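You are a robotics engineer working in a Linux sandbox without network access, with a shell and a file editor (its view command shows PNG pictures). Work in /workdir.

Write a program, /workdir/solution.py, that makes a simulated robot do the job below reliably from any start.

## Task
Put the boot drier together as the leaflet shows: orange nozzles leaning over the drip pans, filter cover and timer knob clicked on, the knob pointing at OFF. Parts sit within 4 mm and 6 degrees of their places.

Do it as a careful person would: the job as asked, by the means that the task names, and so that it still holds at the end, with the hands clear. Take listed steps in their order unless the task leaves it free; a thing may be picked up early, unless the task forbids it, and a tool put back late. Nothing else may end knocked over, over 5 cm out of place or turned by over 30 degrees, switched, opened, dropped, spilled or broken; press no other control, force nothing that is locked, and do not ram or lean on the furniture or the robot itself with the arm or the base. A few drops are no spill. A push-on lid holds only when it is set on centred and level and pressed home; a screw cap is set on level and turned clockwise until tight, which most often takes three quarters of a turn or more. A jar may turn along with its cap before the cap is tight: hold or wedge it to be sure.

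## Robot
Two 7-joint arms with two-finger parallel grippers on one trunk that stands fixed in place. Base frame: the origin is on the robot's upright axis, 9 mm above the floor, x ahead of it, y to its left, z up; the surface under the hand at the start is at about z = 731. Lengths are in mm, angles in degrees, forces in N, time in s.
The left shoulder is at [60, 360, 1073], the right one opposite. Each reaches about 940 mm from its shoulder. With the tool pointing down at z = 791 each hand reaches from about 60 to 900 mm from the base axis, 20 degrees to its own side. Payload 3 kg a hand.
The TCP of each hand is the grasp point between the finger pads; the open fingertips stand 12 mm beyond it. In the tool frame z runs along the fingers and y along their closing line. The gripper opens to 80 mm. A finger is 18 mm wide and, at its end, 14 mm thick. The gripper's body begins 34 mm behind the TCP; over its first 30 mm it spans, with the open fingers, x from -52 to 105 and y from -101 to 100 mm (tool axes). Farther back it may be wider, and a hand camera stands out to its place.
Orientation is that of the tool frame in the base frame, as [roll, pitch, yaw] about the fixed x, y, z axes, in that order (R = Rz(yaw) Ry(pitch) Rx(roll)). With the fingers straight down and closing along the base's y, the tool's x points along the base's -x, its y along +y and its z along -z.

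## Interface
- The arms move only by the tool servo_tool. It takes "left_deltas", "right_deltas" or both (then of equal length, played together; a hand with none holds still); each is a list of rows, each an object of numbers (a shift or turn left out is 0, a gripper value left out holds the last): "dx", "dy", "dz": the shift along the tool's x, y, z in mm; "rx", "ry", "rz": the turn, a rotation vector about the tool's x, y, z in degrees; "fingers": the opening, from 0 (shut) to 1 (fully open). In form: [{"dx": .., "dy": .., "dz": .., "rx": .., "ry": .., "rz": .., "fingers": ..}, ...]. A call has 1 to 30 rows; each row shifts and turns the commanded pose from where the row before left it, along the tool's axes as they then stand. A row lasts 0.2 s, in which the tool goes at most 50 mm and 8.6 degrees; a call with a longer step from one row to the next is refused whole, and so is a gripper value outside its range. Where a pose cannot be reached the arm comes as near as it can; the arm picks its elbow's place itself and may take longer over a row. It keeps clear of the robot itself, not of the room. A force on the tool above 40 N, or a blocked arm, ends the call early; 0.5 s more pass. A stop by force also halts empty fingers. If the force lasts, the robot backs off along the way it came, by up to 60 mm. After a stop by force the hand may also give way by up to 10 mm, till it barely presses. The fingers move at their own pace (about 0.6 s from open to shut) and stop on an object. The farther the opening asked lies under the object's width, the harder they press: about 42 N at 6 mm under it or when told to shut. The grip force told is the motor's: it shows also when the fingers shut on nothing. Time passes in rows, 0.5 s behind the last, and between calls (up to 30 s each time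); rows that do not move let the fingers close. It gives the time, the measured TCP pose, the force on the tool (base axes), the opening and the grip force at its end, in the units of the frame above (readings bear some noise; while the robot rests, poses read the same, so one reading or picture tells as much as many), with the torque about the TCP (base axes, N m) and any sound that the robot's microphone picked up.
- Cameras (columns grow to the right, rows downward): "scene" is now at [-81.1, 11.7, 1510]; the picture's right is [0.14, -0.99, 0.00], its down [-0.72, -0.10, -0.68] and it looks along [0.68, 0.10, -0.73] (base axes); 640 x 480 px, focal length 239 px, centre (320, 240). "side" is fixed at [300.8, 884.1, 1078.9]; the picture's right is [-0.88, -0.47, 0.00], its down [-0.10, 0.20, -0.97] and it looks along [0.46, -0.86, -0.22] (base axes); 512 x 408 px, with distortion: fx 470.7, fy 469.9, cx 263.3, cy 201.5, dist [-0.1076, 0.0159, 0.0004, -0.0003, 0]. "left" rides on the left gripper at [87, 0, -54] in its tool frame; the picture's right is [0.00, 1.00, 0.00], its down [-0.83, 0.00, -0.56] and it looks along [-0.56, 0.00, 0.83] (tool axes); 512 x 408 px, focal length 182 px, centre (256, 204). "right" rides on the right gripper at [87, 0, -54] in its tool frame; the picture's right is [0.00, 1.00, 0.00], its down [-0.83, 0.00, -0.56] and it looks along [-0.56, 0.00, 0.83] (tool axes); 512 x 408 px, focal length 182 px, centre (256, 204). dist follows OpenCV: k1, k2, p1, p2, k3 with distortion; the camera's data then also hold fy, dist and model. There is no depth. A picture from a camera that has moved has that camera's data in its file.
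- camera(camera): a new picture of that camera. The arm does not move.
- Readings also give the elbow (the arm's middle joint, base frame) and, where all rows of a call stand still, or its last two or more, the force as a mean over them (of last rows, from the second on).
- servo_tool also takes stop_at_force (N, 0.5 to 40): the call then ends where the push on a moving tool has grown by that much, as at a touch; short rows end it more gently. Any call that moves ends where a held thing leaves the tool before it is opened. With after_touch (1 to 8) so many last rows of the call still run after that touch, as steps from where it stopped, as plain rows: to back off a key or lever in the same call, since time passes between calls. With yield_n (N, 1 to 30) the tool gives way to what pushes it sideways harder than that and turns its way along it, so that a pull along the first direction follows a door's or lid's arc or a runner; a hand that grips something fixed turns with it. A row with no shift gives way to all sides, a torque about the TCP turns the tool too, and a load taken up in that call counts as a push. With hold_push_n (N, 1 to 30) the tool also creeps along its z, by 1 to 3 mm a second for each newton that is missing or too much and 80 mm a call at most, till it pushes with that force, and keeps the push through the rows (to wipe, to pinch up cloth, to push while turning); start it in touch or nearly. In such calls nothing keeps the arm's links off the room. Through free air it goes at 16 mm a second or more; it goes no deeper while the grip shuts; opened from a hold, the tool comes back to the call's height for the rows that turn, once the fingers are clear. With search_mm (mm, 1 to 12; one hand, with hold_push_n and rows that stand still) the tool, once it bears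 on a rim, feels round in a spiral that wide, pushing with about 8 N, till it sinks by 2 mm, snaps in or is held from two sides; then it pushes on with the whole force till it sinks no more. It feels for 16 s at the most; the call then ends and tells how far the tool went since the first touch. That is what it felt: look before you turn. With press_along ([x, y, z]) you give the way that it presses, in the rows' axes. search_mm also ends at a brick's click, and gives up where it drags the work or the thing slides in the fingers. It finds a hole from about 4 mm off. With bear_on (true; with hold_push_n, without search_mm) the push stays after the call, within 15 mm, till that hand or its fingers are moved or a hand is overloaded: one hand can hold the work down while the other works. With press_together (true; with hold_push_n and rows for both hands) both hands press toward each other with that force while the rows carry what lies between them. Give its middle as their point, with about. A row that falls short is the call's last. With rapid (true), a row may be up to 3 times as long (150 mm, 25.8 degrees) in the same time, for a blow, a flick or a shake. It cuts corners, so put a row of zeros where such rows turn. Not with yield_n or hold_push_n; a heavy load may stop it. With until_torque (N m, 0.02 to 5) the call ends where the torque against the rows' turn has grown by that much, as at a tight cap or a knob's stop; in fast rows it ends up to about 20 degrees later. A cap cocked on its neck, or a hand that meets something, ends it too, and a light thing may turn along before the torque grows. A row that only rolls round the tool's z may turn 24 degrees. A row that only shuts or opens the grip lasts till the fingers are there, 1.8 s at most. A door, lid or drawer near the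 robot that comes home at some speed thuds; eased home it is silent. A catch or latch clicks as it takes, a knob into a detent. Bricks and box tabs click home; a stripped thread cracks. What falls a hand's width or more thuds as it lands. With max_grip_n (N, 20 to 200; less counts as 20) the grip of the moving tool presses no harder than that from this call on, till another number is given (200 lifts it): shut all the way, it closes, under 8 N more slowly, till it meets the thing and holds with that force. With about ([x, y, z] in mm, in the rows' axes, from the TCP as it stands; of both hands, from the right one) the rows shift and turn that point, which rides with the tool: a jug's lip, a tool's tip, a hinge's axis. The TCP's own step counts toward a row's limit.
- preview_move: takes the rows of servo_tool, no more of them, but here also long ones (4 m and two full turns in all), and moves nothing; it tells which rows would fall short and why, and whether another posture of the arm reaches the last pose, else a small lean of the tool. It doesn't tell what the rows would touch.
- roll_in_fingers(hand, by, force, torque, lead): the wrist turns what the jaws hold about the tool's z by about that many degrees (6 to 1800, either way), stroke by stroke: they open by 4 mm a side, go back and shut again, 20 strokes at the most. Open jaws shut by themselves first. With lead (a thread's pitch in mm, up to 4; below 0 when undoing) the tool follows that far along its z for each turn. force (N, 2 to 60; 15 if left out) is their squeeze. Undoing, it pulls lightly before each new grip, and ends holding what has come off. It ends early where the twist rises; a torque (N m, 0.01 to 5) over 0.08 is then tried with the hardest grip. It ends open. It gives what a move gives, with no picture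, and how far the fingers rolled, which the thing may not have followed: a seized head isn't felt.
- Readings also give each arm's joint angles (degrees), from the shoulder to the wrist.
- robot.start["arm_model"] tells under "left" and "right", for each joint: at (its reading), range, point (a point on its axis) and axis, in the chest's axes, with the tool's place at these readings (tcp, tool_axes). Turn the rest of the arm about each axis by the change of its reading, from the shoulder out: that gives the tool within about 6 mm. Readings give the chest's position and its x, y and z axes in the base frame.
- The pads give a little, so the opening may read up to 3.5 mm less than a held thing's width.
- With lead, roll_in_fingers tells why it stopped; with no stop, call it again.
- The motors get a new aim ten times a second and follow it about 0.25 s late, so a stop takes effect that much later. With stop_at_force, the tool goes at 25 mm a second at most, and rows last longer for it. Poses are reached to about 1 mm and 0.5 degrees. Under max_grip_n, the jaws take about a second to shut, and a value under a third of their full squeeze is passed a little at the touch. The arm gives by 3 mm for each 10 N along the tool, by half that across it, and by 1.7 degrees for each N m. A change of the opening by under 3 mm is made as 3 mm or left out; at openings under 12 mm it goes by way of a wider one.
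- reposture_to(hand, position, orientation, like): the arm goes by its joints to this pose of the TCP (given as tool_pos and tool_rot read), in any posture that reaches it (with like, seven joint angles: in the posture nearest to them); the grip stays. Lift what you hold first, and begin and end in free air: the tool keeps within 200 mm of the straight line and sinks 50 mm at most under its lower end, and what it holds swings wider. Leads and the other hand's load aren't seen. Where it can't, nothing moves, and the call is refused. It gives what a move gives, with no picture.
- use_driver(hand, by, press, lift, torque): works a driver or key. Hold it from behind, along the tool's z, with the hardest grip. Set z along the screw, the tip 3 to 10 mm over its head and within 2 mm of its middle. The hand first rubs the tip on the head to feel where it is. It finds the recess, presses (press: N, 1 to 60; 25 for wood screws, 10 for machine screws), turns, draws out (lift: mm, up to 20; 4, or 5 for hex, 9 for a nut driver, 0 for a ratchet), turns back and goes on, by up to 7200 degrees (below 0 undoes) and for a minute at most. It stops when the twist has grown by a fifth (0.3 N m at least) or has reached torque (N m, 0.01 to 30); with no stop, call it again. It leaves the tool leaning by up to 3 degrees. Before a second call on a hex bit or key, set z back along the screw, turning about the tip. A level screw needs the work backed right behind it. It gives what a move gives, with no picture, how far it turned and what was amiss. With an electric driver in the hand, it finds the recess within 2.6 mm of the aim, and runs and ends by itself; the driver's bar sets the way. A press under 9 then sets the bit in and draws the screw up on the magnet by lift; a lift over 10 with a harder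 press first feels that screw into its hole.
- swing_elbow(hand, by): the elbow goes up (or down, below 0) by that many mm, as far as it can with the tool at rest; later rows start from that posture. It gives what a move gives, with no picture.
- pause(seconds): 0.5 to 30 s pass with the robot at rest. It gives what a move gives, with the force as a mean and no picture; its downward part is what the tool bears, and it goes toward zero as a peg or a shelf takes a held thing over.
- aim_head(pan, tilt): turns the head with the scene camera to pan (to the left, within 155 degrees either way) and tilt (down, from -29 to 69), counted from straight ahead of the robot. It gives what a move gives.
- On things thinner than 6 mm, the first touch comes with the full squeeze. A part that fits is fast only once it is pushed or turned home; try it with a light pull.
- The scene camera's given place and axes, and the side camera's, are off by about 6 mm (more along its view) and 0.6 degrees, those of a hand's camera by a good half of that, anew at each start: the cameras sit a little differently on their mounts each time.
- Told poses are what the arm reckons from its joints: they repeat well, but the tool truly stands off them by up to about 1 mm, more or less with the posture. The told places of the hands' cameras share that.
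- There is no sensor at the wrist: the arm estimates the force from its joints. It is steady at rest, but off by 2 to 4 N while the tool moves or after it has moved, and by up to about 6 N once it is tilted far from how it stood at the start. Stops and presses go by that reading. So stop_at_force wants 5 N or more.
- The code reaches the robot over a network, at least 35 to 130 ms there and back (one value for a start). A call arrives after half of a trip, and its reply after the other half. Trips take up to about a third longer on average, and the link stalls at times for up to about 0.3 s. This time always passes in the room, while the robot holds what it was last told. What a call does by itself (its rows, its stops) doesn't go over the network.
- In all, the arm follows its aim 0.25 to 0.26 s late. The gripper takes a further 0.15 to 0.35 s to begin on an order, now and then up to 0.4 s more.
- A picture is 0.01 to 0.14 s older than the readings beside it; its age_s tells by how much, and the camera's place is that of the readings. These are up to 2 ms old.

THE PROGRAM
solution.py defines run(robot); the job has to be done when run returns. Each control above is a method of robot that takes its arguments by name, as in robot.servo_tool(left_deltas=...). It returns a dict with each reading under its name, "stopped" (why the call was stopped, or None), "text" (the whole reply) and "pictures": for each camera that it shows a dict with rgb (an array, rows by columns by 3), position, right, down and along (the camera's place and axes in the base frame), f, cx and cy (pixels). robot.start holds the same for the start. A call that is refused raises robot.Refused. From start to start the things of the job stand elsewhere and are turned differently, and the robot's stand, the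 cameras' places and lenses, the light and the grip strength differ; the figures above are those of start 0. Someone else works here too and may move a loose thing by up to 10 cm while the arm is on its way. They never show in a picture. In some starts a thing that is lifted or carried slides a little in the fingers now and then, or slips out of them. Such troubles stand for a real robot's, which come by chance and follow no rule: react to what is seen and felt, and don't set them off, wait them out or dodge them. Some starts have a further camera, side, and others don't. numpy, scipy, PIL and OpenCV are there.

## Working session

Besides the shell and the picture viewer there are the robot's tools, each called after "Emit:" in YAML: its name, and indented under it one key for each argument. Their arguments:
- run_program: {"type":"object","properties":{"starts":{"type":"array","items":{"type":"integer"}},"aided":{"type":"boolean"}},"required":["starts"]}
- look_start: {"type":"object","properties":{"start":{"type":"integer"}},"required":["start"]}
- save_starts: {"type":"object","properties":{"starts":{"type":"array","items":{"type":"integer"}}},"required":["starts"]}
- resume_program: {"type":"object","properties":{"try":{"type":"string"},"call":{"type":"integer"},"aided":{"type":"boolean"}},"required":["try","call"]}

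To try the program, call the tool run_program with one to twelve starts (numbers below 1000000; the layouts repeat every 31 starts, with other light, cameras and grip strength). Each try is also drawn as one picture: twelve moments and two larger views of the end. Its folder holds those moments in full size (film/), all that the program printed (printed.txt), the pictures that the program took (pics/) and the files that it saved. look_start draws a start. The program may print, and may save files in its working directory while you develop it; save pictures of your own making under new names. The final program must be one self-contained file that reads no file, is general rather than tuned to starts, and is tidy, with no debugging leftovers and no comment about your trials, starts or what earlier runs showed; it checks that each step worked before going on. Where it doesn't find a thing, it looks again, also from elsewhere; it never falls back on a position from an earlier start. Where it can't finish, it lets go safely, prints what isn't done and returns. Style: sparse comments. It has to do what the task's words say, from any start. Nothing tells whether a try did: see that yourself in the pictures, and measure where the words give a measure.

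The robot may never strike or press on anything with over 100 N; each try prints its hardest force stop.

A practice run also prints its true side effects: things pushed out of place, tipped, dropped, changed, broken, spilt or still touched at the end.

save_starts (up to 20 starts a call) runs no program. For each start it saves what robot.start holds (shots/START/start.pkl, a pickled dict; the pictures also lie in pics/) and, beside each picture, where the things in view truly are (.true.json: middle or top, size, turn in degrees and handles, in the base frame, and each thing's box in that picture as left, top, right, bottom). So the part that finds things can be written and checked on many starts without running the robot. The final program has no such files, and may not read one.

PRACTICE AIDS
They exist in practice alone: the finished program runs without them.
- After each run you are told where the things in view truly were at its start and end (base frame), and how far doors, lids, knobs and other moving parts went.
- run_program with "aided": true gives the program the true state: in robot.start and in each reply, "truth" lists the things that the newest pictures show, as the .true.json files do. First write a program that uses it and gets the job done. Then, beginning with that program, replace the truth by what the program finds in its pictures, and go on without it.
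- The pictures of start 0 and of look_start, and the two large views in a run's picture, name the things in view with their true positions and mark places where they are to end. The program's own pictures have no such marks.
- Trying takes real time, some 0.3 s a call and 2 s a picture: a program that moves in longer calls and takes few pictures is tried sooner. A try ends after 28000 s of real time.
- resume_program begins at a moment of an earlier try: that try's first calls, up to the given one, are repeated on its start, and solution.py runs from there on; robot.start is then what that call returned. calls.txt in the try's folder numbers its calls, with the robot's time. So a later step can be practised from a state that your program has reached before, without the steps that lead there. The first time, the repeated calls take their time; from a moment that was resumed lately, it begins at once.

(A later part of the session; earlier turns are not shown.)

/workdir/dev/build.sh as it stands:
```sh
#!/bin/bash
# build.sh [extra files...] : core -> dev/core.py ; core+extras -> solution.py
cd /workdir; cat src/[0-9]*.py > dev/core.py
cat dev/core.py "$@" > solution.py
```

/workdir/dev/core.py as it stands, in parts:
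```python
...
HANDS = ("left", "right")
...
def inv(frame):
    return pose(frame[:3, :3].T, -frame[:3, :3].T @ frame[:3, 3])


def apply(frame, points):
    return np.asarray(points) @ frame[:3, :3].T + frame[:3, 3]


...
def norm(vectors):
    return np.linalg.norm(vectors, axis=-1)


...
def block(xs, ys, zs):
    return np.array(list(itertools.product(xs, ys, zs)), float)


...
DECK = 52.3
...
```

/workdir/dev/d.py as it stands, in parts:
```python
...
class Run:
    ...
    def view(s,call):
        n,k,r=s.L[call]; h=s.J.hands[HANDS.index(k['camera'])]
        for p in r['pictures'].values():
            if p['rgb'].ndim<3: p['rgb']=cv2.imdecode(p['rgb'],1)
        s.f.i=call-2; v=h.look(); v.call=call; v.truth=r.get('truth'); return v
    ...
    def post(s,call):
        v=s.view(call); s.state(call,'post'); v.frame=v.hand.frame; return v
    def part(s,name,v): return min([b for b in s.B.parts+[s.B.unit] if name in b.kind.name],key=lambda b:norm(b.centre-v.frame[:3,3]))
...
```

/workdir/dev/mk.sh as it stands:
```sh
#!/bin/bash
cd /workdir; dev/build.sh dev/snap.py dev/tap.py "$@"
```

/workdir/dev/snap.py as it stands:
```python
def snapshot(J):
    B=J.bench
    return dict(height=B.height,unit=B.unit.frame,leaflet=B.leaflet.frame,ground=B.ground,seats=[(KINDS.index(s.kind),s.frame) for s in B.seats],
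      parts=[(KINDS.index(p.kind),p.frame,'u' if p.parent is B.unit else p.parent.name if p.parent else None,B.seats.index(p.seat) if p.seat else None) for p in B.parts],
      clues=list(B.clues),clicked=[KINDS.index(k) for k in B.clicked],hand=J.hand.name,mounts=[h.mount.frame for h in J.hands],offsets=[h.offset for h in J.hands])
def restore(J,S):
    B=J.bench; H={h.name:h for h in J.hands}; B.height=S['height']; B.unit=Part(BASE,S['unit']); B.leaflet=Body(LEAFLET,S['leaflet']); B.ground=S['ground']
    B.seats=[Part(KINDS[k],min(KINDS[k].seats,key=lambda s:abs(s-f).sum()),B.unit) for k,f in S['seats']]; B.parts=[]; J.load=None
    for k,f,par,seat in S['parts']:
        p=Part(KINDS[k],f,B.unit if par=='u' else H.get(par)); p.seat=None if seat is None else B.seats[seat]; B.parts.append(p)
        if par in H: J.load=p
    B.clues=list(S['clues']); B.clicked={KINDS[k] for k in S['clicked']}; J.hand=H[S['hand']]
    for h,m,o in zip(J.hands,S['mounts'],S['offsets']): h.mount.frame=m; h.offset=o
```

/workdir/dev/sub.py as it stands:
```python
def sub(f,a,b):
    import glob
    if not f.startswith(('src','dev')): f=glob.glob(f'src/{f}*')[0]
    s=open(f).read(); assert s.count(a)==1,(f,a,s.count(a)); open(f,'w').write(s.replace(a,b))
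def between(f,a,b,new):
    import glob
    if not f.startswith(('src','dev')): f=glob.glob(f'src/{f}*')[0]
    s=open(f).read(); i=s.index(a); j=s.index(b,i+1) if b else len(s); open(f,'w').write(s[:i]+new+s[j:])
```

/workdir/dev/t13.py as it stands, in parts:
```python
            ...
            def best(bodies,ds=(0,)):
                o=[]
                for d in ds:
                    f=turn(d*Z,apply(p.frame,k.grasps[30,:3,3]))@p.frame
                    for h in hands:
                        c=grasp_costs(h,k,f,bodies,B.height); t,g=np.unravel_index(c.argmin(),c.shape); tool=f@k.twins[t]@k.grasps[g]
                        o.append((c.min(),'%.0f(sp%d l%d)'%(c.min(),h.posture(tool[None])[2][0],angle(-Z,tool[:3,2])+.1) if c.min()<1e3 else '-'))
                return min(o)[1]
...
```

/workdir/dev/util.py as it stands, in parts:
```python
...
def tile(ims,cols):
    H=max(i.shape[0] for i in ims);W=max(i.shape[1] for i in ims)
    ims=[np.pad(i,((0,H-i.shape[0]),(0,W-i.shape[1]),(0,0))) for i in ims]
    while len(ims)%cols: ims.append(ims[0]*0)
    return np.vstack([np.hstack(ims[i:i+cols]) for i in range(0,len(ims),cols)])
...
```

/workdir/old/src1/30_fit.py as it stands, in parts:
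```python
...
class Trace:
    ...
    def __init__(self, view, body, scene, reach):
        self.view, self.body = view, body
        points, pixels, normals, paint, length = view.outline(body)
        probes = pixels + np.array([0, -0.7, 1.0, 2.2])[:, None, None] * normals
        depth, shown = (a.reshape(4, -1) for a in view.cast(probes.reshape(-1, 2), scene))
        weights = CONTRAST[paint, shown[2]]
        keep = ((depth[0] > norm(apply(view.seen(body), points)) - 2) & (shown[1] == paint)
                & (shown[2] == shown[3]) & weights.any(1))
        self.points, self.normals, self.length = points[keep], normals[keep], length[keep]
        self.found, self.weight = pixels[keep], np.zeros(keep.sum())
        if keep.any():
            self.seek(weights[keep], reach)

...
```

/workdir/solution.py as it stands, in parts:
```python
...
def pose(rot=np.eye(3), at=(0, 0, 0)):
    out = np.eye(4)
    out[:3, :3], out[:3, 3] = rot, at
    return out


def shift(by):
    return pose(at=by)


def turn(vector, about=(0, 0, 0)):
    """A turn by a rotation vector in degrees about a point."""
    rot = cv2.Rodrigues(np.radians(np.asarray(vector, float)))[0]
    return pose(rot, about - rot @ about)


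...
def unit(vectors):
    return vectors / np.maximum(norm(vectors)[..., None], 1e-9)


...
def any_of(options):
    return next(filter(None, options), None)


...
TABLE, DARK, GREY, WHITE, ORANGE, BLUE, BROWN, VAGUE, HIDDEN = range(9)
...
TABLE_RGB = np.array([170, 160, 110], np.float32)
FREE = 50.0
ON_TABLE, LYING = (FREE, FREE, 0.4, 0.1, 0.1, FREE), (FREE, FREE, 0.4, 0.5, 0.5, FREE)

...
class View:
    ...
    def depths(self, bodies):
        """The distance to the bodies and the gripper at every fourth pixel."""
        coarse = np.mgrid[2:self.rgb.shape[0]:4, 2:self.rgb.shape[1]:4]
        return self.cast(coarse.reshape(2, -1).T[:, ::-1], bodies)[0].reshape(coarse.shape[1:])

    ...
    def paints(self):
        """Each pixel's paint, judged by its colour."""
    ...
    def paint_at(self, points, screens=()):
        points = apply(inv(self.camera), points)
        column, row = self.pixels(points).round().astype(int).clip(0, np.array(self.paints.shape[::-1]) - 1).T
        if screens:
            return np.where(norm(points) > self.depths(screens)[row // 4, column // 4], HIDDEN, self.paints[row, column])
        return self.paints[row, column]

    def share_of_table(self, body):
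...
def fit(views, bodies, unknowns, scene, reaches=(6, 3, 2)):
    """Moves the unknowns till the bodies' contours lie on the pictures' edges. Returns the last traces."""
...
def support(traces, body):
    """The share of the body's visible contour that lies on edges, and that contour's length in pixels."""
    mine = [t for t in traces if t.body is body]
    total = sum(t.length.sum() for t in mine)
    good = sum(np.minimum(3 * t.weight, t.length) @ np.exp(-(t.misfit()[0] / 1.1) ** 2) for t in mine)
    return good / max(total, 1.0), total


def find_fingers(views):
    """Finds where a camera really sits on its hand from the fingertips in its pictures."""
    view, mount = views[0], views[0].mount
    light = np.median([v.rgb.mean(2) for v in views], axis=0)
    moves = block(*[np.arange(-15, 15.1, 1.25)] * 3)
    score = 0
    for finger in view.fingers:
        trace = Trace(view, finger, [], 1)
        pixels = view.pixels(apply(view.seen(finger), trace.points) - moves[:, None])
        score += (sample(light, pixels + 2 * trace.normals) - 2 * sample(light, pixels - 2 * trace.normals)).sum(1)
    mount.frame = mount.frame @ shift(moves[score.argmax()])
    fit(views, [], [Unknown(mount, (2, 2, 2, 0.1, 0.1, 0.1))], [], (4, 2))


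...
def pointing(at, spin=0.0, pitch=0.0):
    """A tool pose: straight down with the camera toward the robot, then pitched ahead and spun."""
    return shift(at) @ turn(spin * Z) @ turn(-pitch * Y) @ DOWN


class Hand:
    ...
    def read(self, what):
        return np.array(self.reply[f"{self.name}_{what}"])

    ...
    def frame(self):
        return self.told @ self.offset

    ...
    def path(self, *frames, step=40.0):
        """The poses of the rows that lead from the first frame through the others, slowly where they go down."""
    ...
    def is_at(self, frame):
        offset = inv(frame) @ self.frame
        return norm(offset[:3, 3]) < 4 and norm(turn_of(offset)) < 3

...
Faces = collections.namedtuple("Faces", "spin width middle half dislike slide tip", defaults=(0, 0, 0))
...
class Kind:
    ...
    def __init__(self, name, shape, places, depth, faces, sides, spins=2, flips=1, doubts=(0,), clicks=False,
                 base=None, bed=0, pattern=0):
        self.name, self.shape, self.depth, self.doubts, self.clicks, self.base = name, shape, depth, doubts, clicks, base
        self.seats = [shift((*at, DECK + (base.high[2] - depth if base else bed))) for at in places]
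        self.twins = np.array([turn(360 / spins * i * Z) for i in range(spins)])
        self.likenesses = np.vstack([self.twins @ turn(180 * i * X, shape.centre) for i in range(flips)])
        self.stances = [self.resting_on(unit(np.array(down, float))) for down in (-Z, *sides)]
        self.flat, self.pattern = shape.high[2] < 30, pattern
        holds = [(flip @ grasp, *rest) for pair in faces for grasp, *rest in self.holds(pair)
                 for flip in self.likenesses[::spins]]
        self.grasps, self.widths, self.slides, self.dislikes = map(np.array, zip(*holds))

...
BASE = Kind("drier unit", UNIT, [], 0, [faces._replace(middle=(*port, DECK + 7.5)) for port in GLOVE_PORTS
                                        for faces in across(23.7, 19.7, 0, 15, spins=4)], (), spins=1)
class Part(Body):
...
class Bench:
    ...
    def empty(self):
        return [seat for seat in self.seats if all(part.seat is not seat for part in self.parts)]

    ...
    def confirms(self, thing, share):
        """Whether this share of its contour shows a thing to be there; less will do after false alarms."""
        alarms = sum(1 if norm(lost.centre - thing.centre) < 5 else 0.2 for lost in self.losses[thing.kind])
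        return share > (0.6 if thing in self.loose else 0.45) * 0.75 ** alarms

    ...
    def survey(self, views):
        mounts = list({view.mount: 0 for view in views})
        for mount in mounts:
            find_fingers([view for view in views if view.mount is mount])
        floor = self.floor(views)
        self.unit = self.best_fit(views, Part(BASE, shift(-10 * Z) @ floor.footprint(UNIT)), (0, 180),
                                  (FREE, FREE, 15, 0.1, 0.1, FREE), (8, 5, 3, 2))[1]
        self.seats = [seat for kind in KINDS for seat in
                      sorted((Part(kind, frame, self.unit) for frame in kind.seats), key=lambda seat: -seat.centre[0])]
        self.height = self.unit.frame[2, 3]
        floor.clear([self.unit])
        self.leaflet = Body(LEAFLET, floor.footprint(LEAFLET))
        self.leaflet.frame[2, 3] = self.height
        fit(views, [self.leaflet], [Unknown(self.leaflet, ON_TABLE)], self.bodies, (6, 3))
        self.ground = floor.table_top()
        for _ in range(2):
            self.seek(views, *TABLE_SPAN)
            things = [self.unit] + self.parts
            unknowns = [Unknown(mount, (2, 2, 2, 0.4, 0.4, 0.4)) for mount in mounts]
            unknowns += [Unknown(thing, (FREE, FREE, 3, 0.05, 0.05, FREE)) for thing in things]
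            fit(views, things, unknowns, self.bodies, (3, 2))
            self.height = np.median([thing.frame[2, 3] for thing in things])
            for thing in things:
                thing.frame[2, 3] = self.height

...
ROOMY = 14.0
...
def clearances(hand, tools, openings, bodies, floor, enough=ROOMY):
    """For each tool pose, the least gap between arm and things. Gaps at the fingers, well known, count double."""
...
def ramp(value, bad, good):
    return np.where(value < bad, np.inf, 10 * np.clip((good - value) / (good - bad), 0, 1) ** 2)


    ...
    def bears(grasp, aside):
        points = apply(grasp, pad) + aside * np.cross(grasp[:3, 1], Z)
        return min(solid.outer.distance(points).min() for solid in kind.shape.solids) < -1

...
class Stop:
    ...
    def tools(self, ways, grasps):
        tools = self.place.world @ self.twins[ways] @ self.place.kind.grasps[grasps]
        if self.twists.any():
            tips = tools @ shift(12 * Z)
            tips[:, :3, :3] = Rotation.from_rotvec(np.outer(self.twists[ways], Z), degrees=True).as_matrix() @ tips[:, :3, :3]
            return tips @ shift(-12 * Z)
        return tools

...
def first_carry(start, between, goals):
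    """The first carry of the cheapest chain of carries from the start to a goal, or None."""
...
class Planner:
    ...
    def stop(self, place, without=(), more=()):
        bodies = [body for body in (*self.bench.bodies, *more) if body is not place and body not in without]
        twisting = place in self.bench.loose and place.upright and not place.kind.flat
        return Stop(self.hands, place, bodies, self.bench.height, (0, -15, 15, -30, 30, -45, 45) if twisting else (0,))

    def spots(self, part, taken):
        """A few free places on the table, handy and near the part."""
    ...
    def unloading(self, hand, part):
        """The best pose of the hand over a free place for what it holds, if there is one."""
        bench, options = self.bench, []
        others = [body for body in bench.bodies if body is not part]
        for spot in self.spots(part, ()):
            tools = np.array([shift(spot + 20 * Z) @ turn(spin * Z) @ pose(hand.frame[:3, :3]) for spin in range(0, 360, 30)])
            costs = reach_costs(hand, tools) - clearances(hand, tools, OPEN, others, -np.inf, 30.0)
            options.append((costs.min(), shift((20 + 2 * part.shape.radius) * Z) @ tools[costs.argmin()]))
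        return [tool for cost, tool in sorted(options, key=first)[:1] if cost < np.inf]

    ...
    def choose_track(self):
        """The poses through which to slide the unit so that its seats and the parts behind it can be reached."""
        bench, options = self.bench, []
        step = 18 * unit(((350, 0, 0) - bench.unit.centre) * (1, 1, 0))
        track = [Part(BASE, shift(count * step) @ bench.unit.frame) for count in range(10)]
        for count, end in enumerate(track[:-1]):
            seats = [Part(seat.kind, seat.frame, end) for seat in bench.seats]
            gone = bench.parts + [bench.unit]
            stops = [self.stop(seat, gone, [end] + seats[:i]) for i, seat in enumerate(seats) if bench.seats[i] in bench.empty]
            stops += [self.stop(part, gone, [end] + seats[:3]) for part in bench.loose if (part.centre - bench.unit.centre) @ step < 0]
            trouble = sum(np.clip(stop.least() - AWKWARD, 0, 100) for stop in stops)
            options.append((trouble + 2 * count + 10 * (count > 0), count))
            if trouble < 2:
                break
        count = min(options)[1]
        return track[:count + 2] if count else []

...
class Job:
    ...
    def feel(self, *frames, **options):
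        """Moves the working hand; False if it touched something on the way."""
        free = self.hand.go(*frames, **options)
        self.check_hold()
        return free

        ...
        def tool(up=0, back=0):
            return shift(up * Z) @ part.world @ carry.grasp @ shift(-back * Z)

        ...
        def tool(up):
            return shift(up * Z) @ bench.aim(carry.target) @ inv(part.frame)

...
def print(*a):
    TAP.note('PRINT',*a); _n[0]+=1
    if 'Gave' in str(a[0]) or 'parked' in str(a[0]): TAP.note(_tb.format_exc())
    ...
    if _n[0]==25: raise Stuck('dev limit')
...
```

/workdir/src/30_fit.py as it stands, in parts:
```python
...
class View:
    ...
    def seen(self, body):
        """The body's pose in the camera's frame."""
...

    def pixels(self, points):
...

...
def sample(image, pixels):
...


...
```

```bash
cd /workdir && export OMP_NUM_THREADS=1; python dev/ev.py 03 | grep "knob [0-9.]* z[0-9.]* y-\?[2-9]" | cut -c1-150
```

```text
030_start313 462 calls 889.7 s 17 carries 9 slid? 16 ['timer knob 0.7 z0.7 y4 t0']
030_start326 447 calls 833.8 s 16 carries 6 slid? 16 ['timer knob 0.4 z0.7 y5 t0']
033_start339 382 calls 688.6 s 15 carries 9 slid? 16 ['timer knob 1.1 z0.7 y2 t0']
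033_start342 391 calls 757.5 s 15 carries 7 slid? 16 ['timer knob 0.7 z0.7 y2 t0']
033_start346 400 calls 699.9 s 16 carries 8 slid? 16 ['timer knob 0.7 z0.7 y-2 t0']
034_start356 386 calls 705.7 s 15 carries 6 slid? 16 ['timer knob 1.1 z0.7 y2 t0']
034_start357 612 calls 1205.1 s 23 carries 8 slid? 16 ['timer knob 0.4 z0.7 y2 t0']
035_start362 461 calls 828.1 s 17 carries 10 slid? 16 ['timer knob 0.1 z0.7 y-2 t0']
035_start366 408 calls 746.4 s 15 carries 8 slid? 16 ['timer knob 0.9 z0.7 y-2 t0']
036_start380 495 calls 925.7 s 18 carries 11 slid? 16 ['timer knob 0.8 z0.7 y2 t0']
```

```bash
cd /workdir && export OMP_NUM_THREADS=1; for r in 030_start313 030_start326; do grep "mark\|settle kn\|CARRY timer\|click" runs/$r/log.txt | cut -c1-110; echo; done; diff <(sed -n '/def seat_of/,/return None/p' runs/030_start326/solution.py) <(sed -n '/def seat_of/,/return None/p' src/50_bench.py)
```

```text
28    mark 0.44 -177.0 yaw 38.5 [39.0]
102    click True
104 CARRY timer knob right cost 27 w 30 42.0 at [ 544. -301.  744.] lean 0 0 seat [-0. -0. 20.]
110    mark 0.47 -5.1 yaw 40.1 [39.0]
125    settle kn 0.0 0.0 False
128    mark 0.45 13.2 yaw -74.8 [-75.0]
135    click True
137    mark 0.43 0.5 yaw -74.1 [-75.0]
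137    settle kn 1.4 13.5 False
151    mark 0.35 15.0 yaw -72.6 [-75.0]
151    settle kn 0.4 15.1 False
151 CARRY timer knob right cost 26 w 30 42.0 at [631. -19. 796.] lean 0 0 seat [ 0. -0. 17.]
154    mark 0.46 1.7 yaw -75.3 [-75.0]
161    mark 0.48 -8.8 yaw -83.9 [-84.0]
161    settle kn 1.0 3.8 False
175    mark 0.38 3.0 yaw -84.6 [-84.0]
175    settle kn 0.4 3.1 True
459    mark 0.31 0.0 yaw -84.9 [-84.0]

28    mark 0.29 45.0 yaw -104.0 [-99.0]
83    click True
85 CARRY timer knob right cost 25 w 30 42.0 at [ 487. -217.  741.] lean 0 0 seat [ 0. -0. 17.]
91    mark 0.37 9.0 yaw -98.5 [-99.0]
105    settle kn 0.0 0.0 False
109    mark 0.40 13.8 yaw -73.1 [-74.0]
117    click True
119    mark 0.42 0.2 yaw -72.7 [-74.0]
119    settle kn 1.8 14.4 False
133    mark 0.32 12.0 yaw -75.0 [-74.0]
133    settle kn 0.5 12.1 False
133 CARRY timer knob left cost 26 w 30 42.0 at [708.   8. 793.] lean 0 0 seat [-0.  0. 17.]
139    mark 0.44 0.9 yaw -73.7 [-74.0]
146    mark 0.45 -9.6 yaw -83.2 [-82.0]
146    settle kn 1.2 3.9 False
160    mark 0.33 3.0 yaw -84.0 [-82.0]
160    settle kn 0.7 3.0 True
444    mark 0.33 3.0 yaw -81.5 [-82.0]

2c2
<         """The empty seat in which a part sits, having clicked there if it has to."""
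---
>         """The empty seat in which a part sits."""
5c5
<             if seat.kind is kind and kind.clicks == (kind in self.clicked):
---
>             if seat.kind is kind:
8c8
<                 if centred and turned < {KNOB: 3.2, COVER: 10}.get(part.shape, 4.5):
---
>                 if centred and turned < {KNOB: 2.8, COVER: 10}.get(part.shape, 4.5):
```

```bash
cd /workdir && export OMP_NUM_THREADS=1; cat > dev/t75.py <<'E'
from d import *
ims=[]
for d in sorted(glob.glob('runs/03[5-7]*'))[:36]:
    R=Run(d); best=None
    for (c,tag) in R.S:
        if tag!='post' or 2 not in R.S[c,tag]['clicked']: continue
        S=R.S[c,tag]; r=R.L[c][2]; cam=list(r['pictures'].values())[0]['position']; k=apply(S['unit'],(40,-46,60)); a=inv(S['unit'])[:3,:3]@(cam-k)
        if any(p[2] in HANDS for p in S['parts']) or not any(p[0]==2 and p[3] is not None for p in S['parts']): continue
        sc=norm(a)+2*norm(a[:2]-(0,30))
        if best is None or sc<best[0]: best=sc,c
    if not best: continue
    v=R.post(best[1]); g=block(np.linspace(45,-35,140),np.linspace(-40,40,140),[DECK])[:,[1,0,2]]+(40,-46,0)
    im=sample(v.rgb,v.pixels(apply(v.seen(R.B.unit),g)).reshape(140,140,2)); ims.append(np.clip(im[:,:,::-1]*1.2,0,255).astype(np.uint8))
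cv2.imwrite('pics/k.png',tile(ims,9))
E
python dev/t75.py
```

```text
(no output)
```

View /workdir/pics/k.png

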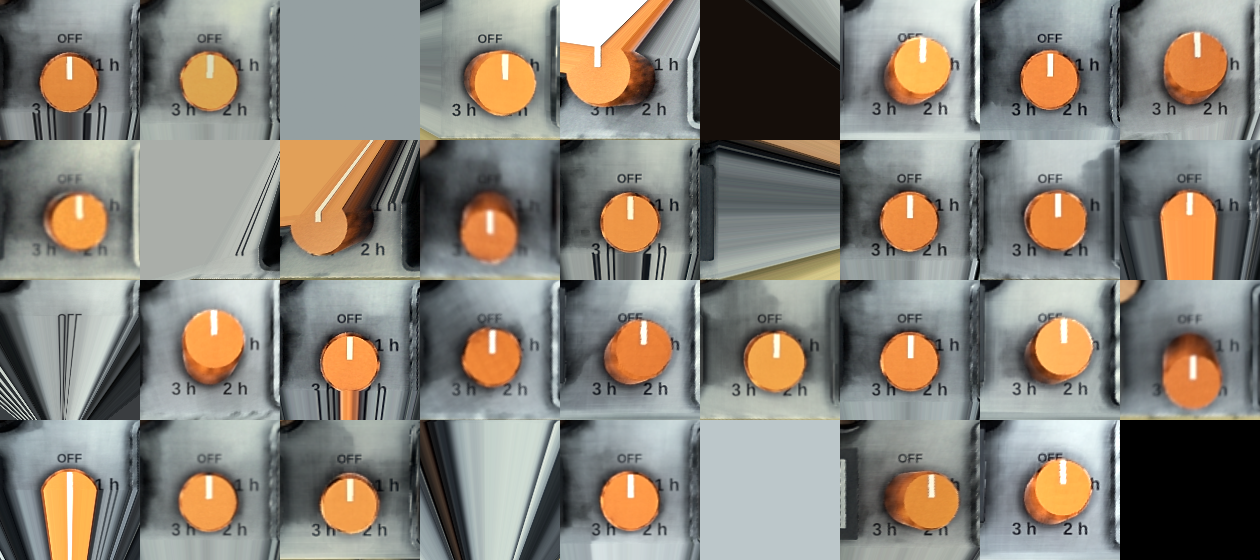

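```bash
cd /workdir && dev/build.sh; wc solution.py; awk 'length>120{print FILENAME": "FNR": "length": "$0}' src/*.py | cut -c1-200; python -m pyflakes solution.py 2>&1 | head; python - <<'E'
import ast,re,collections
s=open('solution.py').read(); t=ast.parse(s)
names=[n.name for n in ast.walk(t) if isinstance(n,(ast.FunctionDef,ast.ClassDef))]+[x.id for n in t.body if isinstance(n,ast.Assign) for x in ast.walk(n.targets[0]) if isinstance(x,ast.Name)]
names+=[n.attr for n in ast.walk(t) if isinstance(n,ast.Attribute) and isinstance(n.ctx,ast.Store)]
loads=collections.Counter([n.attr for n in ast.walk(t) if isinstance(n,ast.Attribute) and isinstance(n.ctx,ast.Load)]+[n.id for n in ast.walk(t) if isinstance(n,ast.Name) and isinstance(n.ctx,ast.Load)])
print('unused',{n for n in names if not loads[n]})
E
grep -n "darker\|bleed" solution.py | cut -c1-150
```

```text
  2010  11836 101349 solution.py
src/30_fit.py: 112: 121:             return np.where(norm(points) > self.depths(screens)[row // 4, column // 4], HIDDEN, self.paints[row, column])
src/35_seek.py: 94: 121:         wood = ndimage.binary_opening((self.counts[:, TABLE] > 0.6 * self.seen).reshape(self.size)[..., 0], iterations=3)
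src/45_kinds.py: 29: 121:         self.name, self.shape, self.depth, self.doubts, self.clicks, self.base = name, shape, depth, doubts, clicks, base
src/45_kinds.py: 74: 126:          [Faces(0, 16.6, (0, 0, 70), (20, 16)), Faces(90, 48, (0, 0, 66), (8, 12), 1), Faces(90, 30, (0, 0, 17), (13, 5), 6)],
src/45_kinds.py: 82: 122:          ((1, 0, 0.04), (-1, 0, 0.04), (0, -0.94, -0.33), (0, 0.73, 0.69)), spins=1, doubts=(0, -20, 20), base=BOOT_DUCT)]
src/50_bench.py: 51: 122:         return BASE if self.unit_lost else next((seat.kind for seat in self.empty[:1] if seat.kind in self.missing), None)
src/50_bench.py: 268: 121:         part.frame = max(part.frame @ part.kind.likenesses[::len(part.kind.twins)], key=lambda frame: frame[:3, 2] @ top)
src/60_plan.py: 97: 127:     return np.array([not twist or (bears(grasp, aside) and bears(grasp, -aside)) for grasp, aside in zip(kind.grasps, asides)])
src/60_plan.py: 125: 126:             tips[:, :3, :3] = Rotation.from_rotvec(np.outer(self.twists[ways], Z), degrees=True).as_matrix() @ tips[:, :3, :3]
src/65_planner.py: 33: 126:             tools = np.array([shift(spot + 20 * Z) @ turn(spin * Z) @ pose(hand.frame[:3, :3]) for spin in range(0, 360, 30)])
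src/65_planner.py: 99: 125:                     costs[able] += ramp(clearances(hand, shift(share * by) @ tools[able], 0, others, bench.height), 2, ROOMY)
src/65_planner.py: 108: 122:         others = sorted((other for other in away if away[other] < 250), key=lambda other: (bool(other.seat), away[other]))
src/65_planner.py: 149: 127:             stops = [self.stop(seat, gone, [end] + seats[:i]) for i, seat in enumerate(seats) if bench.seats[i] in bench.empty]
src/65_planner.py: 150: 135:             stops += [self.stop(part, gone, [end] + seats[:3]) for part in bench.loose if (part.centre - bench.unit.centre) @ step < 0]
src/65_planner.py: 177: 126:             costs = [sum(getattr(first_carry(stops[part], [], [stops[seat]]), "cost", 70) for part, seat in zip(order, seats))
src/70_job.py: 109: 126:         tools = np.array([pointing(level * Z, spin, pitch) for level in np.linspace(bench.skyline + 40, bench.height + 290, 3)
src/70_job.py: 214: 123:         if self.feel(tool(35, carry.slide), tool(0, carry.slide), tool(), step=10, stop_at_force=8) and hand.is_at(tool()):
python3.13: No module named pyflakes
unused {'run'}
304:    """A camera's pose on its hand, and how many pixels bright areas bleed into dark ones in its pictures."""
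307:        self.frame, self.bleed = frame, 0.54
440:        self.found, self.weight, self.darker = pixels[keep], np.zeros(keep.sum()), np.zeros(keep.sum())
460:        darker = (share * (outside - inside) / (outside + inside + 1)).sum(1) / np.maximum(share.sum(1), 5)
461:        self.darker = np.clip(darker, -1, 1)
462:        self.found += self.view.mount.bleed * self.darker[:, None] * self.normals
```

```bash
cd /workdir && export OMP_NUM_THREADS=1; cp -r src old/src_ctx9b; cat > /tmp/e.py <<'E'
import sys; sys.path.insert(0,'dev')
from sub import *
sub('30','''        if screens:
            return np.where(norm(points) > self.depths(screens)[row // 4, column // 4], HIDDEN, self.paints[row, column])
        return self.paints[row, column]
''','''        hidden = norm(points) > self.depths(screens)[row // 4, column // 4] if screens else False
        return np.where(hidden, HIDDEN, self.paints[row, column])
''')
sub('30','''FREE = 50.0
''','''BLEED = 0.54  # pixels by which bright areas spread into dark ones
FREE = 50.0
''')
sub('30','''    """A camera's pose on its hand, and how many pixels bright areas bleed into dark ones in its pictures."""

    def __init__(self, frame):
        self.frame, self.bleed = frame, 0.54''','''    """A camera's pose on its hand."""

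    def __init__(self, frame):
        self.frame = frame''')
sub('30','self.found, self.weight, self.darker = pixels[keep], np.zeros(keep.sum()), np.zeros(keep.sum())','self.found, self.weight = pixels[keep], np.zeros(keep.sum())')
sub('30','''        self.darker = np.clip(darker, -1, 1)
        self.found += self.view.mount.bleed * self.darker[:, None] * self.normals
''','''        self.found += BLEED * np.clip(darker, -1, 1)[:, None] * self.normals
''')
sub('35','''def find_fingers(views):''','''# ---------------------------------------------------------------- finding things in pictures

def find_fingers(views):''')
sub('35','''        wood = ndimage.binary_opening((self.counts[:, TABLE] > 0.6 * self.seen).reshape(self.size)[..., 0], iterations=3)
        inset = ndimage.distance_transform_edt(np.pad(ndimage.binary_fill_holes(wood), 1))[1:-1:5, 1:-1:5] * self.pitch
''','''        wood = (self.counts[:, TABLE] > 0.6 * self.seen).reshape(self.size)[..., 0]
        wood = ndimage.binary_fill_holes(ndimage.binary_opening(wood, iterations=3))
        inset = ndimage.distance_transform_edt(np.pad(wood, 1))[1:-1:5, 1:-1:5] * self.pitch
''')
sub('45','''        self.name, self.shape, self.depth, self.doubts, self.clicks, self.base = name, shape, depth, doubts, clicks, base
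''','''        self.name, self.shape, self.depth, self.base = name, shape, depth, base
        self.doubts, self.clicks, self.pattern, self.flat = doubts, clicks, pattern, shape.high[2] < 30
''')
sub('45','''        self.flat, self.pattern = shape.high[2] < 30, pattern
''','')
sub('45','''Faces(90, 48, (0, 0, 66), (8, 12), 1), Faces(90, 30''','''Faces(90, 48, (0, 0, 66), (8, 12), 1),
          Faces(90, 30''')
sub('45','''(0, 0.73, 0.69)), spins=1,''','''(0, 0.73, 0.69)),
         spins=1,''')
sub('50','''        return BASE if self.unit_lost else next((seat.kind for seat in self.empty[:1] if seat.kind in self.missing), None)''',
'''        return BASE if self.unit_lost else any_of(seat.kind for seat in self.empty[:1] if seat.kind in self.missing)''')
sub('50','''        part.frame = max(part.frame @ part.kind.likenesses[::len(part.kind.twins)], key=lambda frame: frame[:3, 2] @ top)''',
'''        flips = part.kind.likenesses[::len(part.kind.twins)]
        part.frame = max(part.frame @ flips, key=lambda frame: frame[:3, 2] @ top)''')
sub('50','''            fit(views, things, unknowns, self.bodies, (3, 2))
''','''            traces = fit(views, things, unknowns, self.bodies, (3, 2))
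            self.unit_lost = not self.confirms(self.unit, support(traces, self.unit)[0])
''')
sub('60','''    return np.array([not twist or (bears(grasp, aside) and bears(grasp, -aside)) for grasp, aside in zip(kind.grasps, asides)])''',
'''    return np.array([not twist or (bears(grasp, aside) and bears(grasp, -aside))
                     for grasp, aside in zip(kind.grasps, asides)])''')
sub('60','''            tips = tools @ shift(12 * Z)
            tips[:, :3, :3] = Rotation.from_rotvec(np.outer(self.twists[ways], Z), degrees=True).as_matrix() @ tips[:, :3, :3]
''','''            tips, twists = tools @ shift(12 * Z), Rotation.from_rotvec(np.outer(self.twists[ways], Z), degrees=True)
            tips[:, :3, :3] = twists.as_matrix() @ tips[:, :3, :3]
''')
sub('65','''        for spot in self.spots(part, ()):
            tools = np.array([shift(spot + 20 * Z) @ turn(spin * Z) @ pose(hand.frame[:3, :3]) for spin in range(0, 360, 30)])
''','''        spun = np.array([turn(spin * Z) @ pose(hand.frame[:3, :3]) for spin in range(0, 360, 30)])
        for spot in self.spots(part, ()):
            tools = shift(spot + 20 * Z) @ spun
''')
sub('65','''                    costs[able] += ramp(clearances(hand, shift(share * by) @ tools[able], 0, others, bench.height), 2, ROOMY)
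''','''                    gaps = clearances(hand, shift(share * by) @ tools[able], 0, others, bench.height)
                    costs[able] += ramp(gaps, 2, ROOMY)
''')
sub('65','''        others = sorted((other for other in away if away[other] < 250), key=lambda other: (bool(other.seat), away[other]))
''','''        near = [other for other in away if away[other] < 250]
        others = sorted(near, key=lambda other: (bool(other.seat), away[other]))
''')
sub('65','''        for count, end in enumerate(track[:-1]):
            seats = [Part(seat.kind, seat.frame, end) for seat in bench.seats]
            gone = bench.parts + [bench.unit]
            stops = [self.stop(seat, gone, [end] + seats[:i]) for i, seat in enumerate(seats) if bench.seats[i] in bench.empty]
            stops += [self.stop(part, gone, [end] + seats[:3]) for part in bench.loose if (part.centre - bench.unit.centre) @ step < 0]
''','''        behind = [part for part in bench.loose if (part.centre - bench.unit.centre) @ step < 0]
        gone = bench.parts + [bench.unit]
        for count, end in enumerate(track[:-1]):
            seats = [Part(seat.kind, seat.frame, end) for seat in bench.seats]
            stops = [self.stop(seats[i], gone, [end] + seats[:i]) for i in map(bench.seats.index, bench.empty)]
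            stops += [self.stop(part, gone, [end] + seats[:3]) for part in behind]
''')
sub('65','''            costs = [sum(getattr(first_carry(stops[part], [], [stops[seat]]), "cost", 70) for part, seat in zip(order, seats))
                     for order in (parts, parts[::-1])]
            parts = parts[::-1] if costs[1] < costs[0] else parts
''','''
            def cost(part, seat):
                carry = first_carry(stops[part], [], [stops[seat]])
                return carry.cost if carry else 70

            parts = min(parts, parts[::-1], key=lambda order: sum(map(cost, order, seats)))
''')
sub('70','''        tools = np.array([pointing(level * Z, spin, pitch) for level in np.linspace(bench.skyline + 40, bench.height + 290, 3)
                          for spin in range(0, 360, 15) for pitch in range(-20, 31, 10)])
''','''        levels = np.linspace(bench.skyline + 40, bench.height + 290, 3)
        tools = np.array([pointing(level * Z, spin, pitch)
                          for level in levels for spin in range(0, 360, 15) for pitch in range(-20, 31, 10)])
''')
sub('70','''        if self.feel(tool(35, carry.slide), tool(0, carry.slide), tool(), step=10, stop_at_force=8) and hand.is_at(tool()):
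''','''        free = self.feel(tool(35, carry.slide), tool(0, carry.slide), tool(), step=10, stop_at_force=8)
        if free and hand.is_at(tool()):
''')
E
python /tmp/e.py; dev/build.sh; awk 'length>120{print FILENAME": "FNR": "length}' src/*.py; python -c "
import sys; sys.path.insert(0,'.'); import solution; print('ok')"; tail -c 300 solution.py; grep -n -B3 "^# ------" solution.py | grep -v "^--" | awk -F'[-:]' '{printf "%s ", length($0)}'
```

```text
ok
()
    except Exception as reason:
        print(f"Gave up: {reason}. Not in place:", ", ".join(seat.kind.name for seat in job.bench.empty) or "unknown")
    try:
        job.let_go()
        job.travel(job.hand.rest)
    except Exception as reason:
        print(f"The hand isn't parked: {reason}")
28 3 3 78 91 4 4 91 59 4 4 97 44 4 4 97 37 4 4 79 28 4 4 90 76 4 4 95 38 5 5 96 24 5 5 85 
```

```bash
cd /workdir && dev/mk.sh && tail -2 solution.py | cut -c1-80
```

```text
    finally: TAP.save()
_wrap(Job,'click_on',None,lambda r,b,j,p:TAP.note('   click',j.hand.clicked))
```

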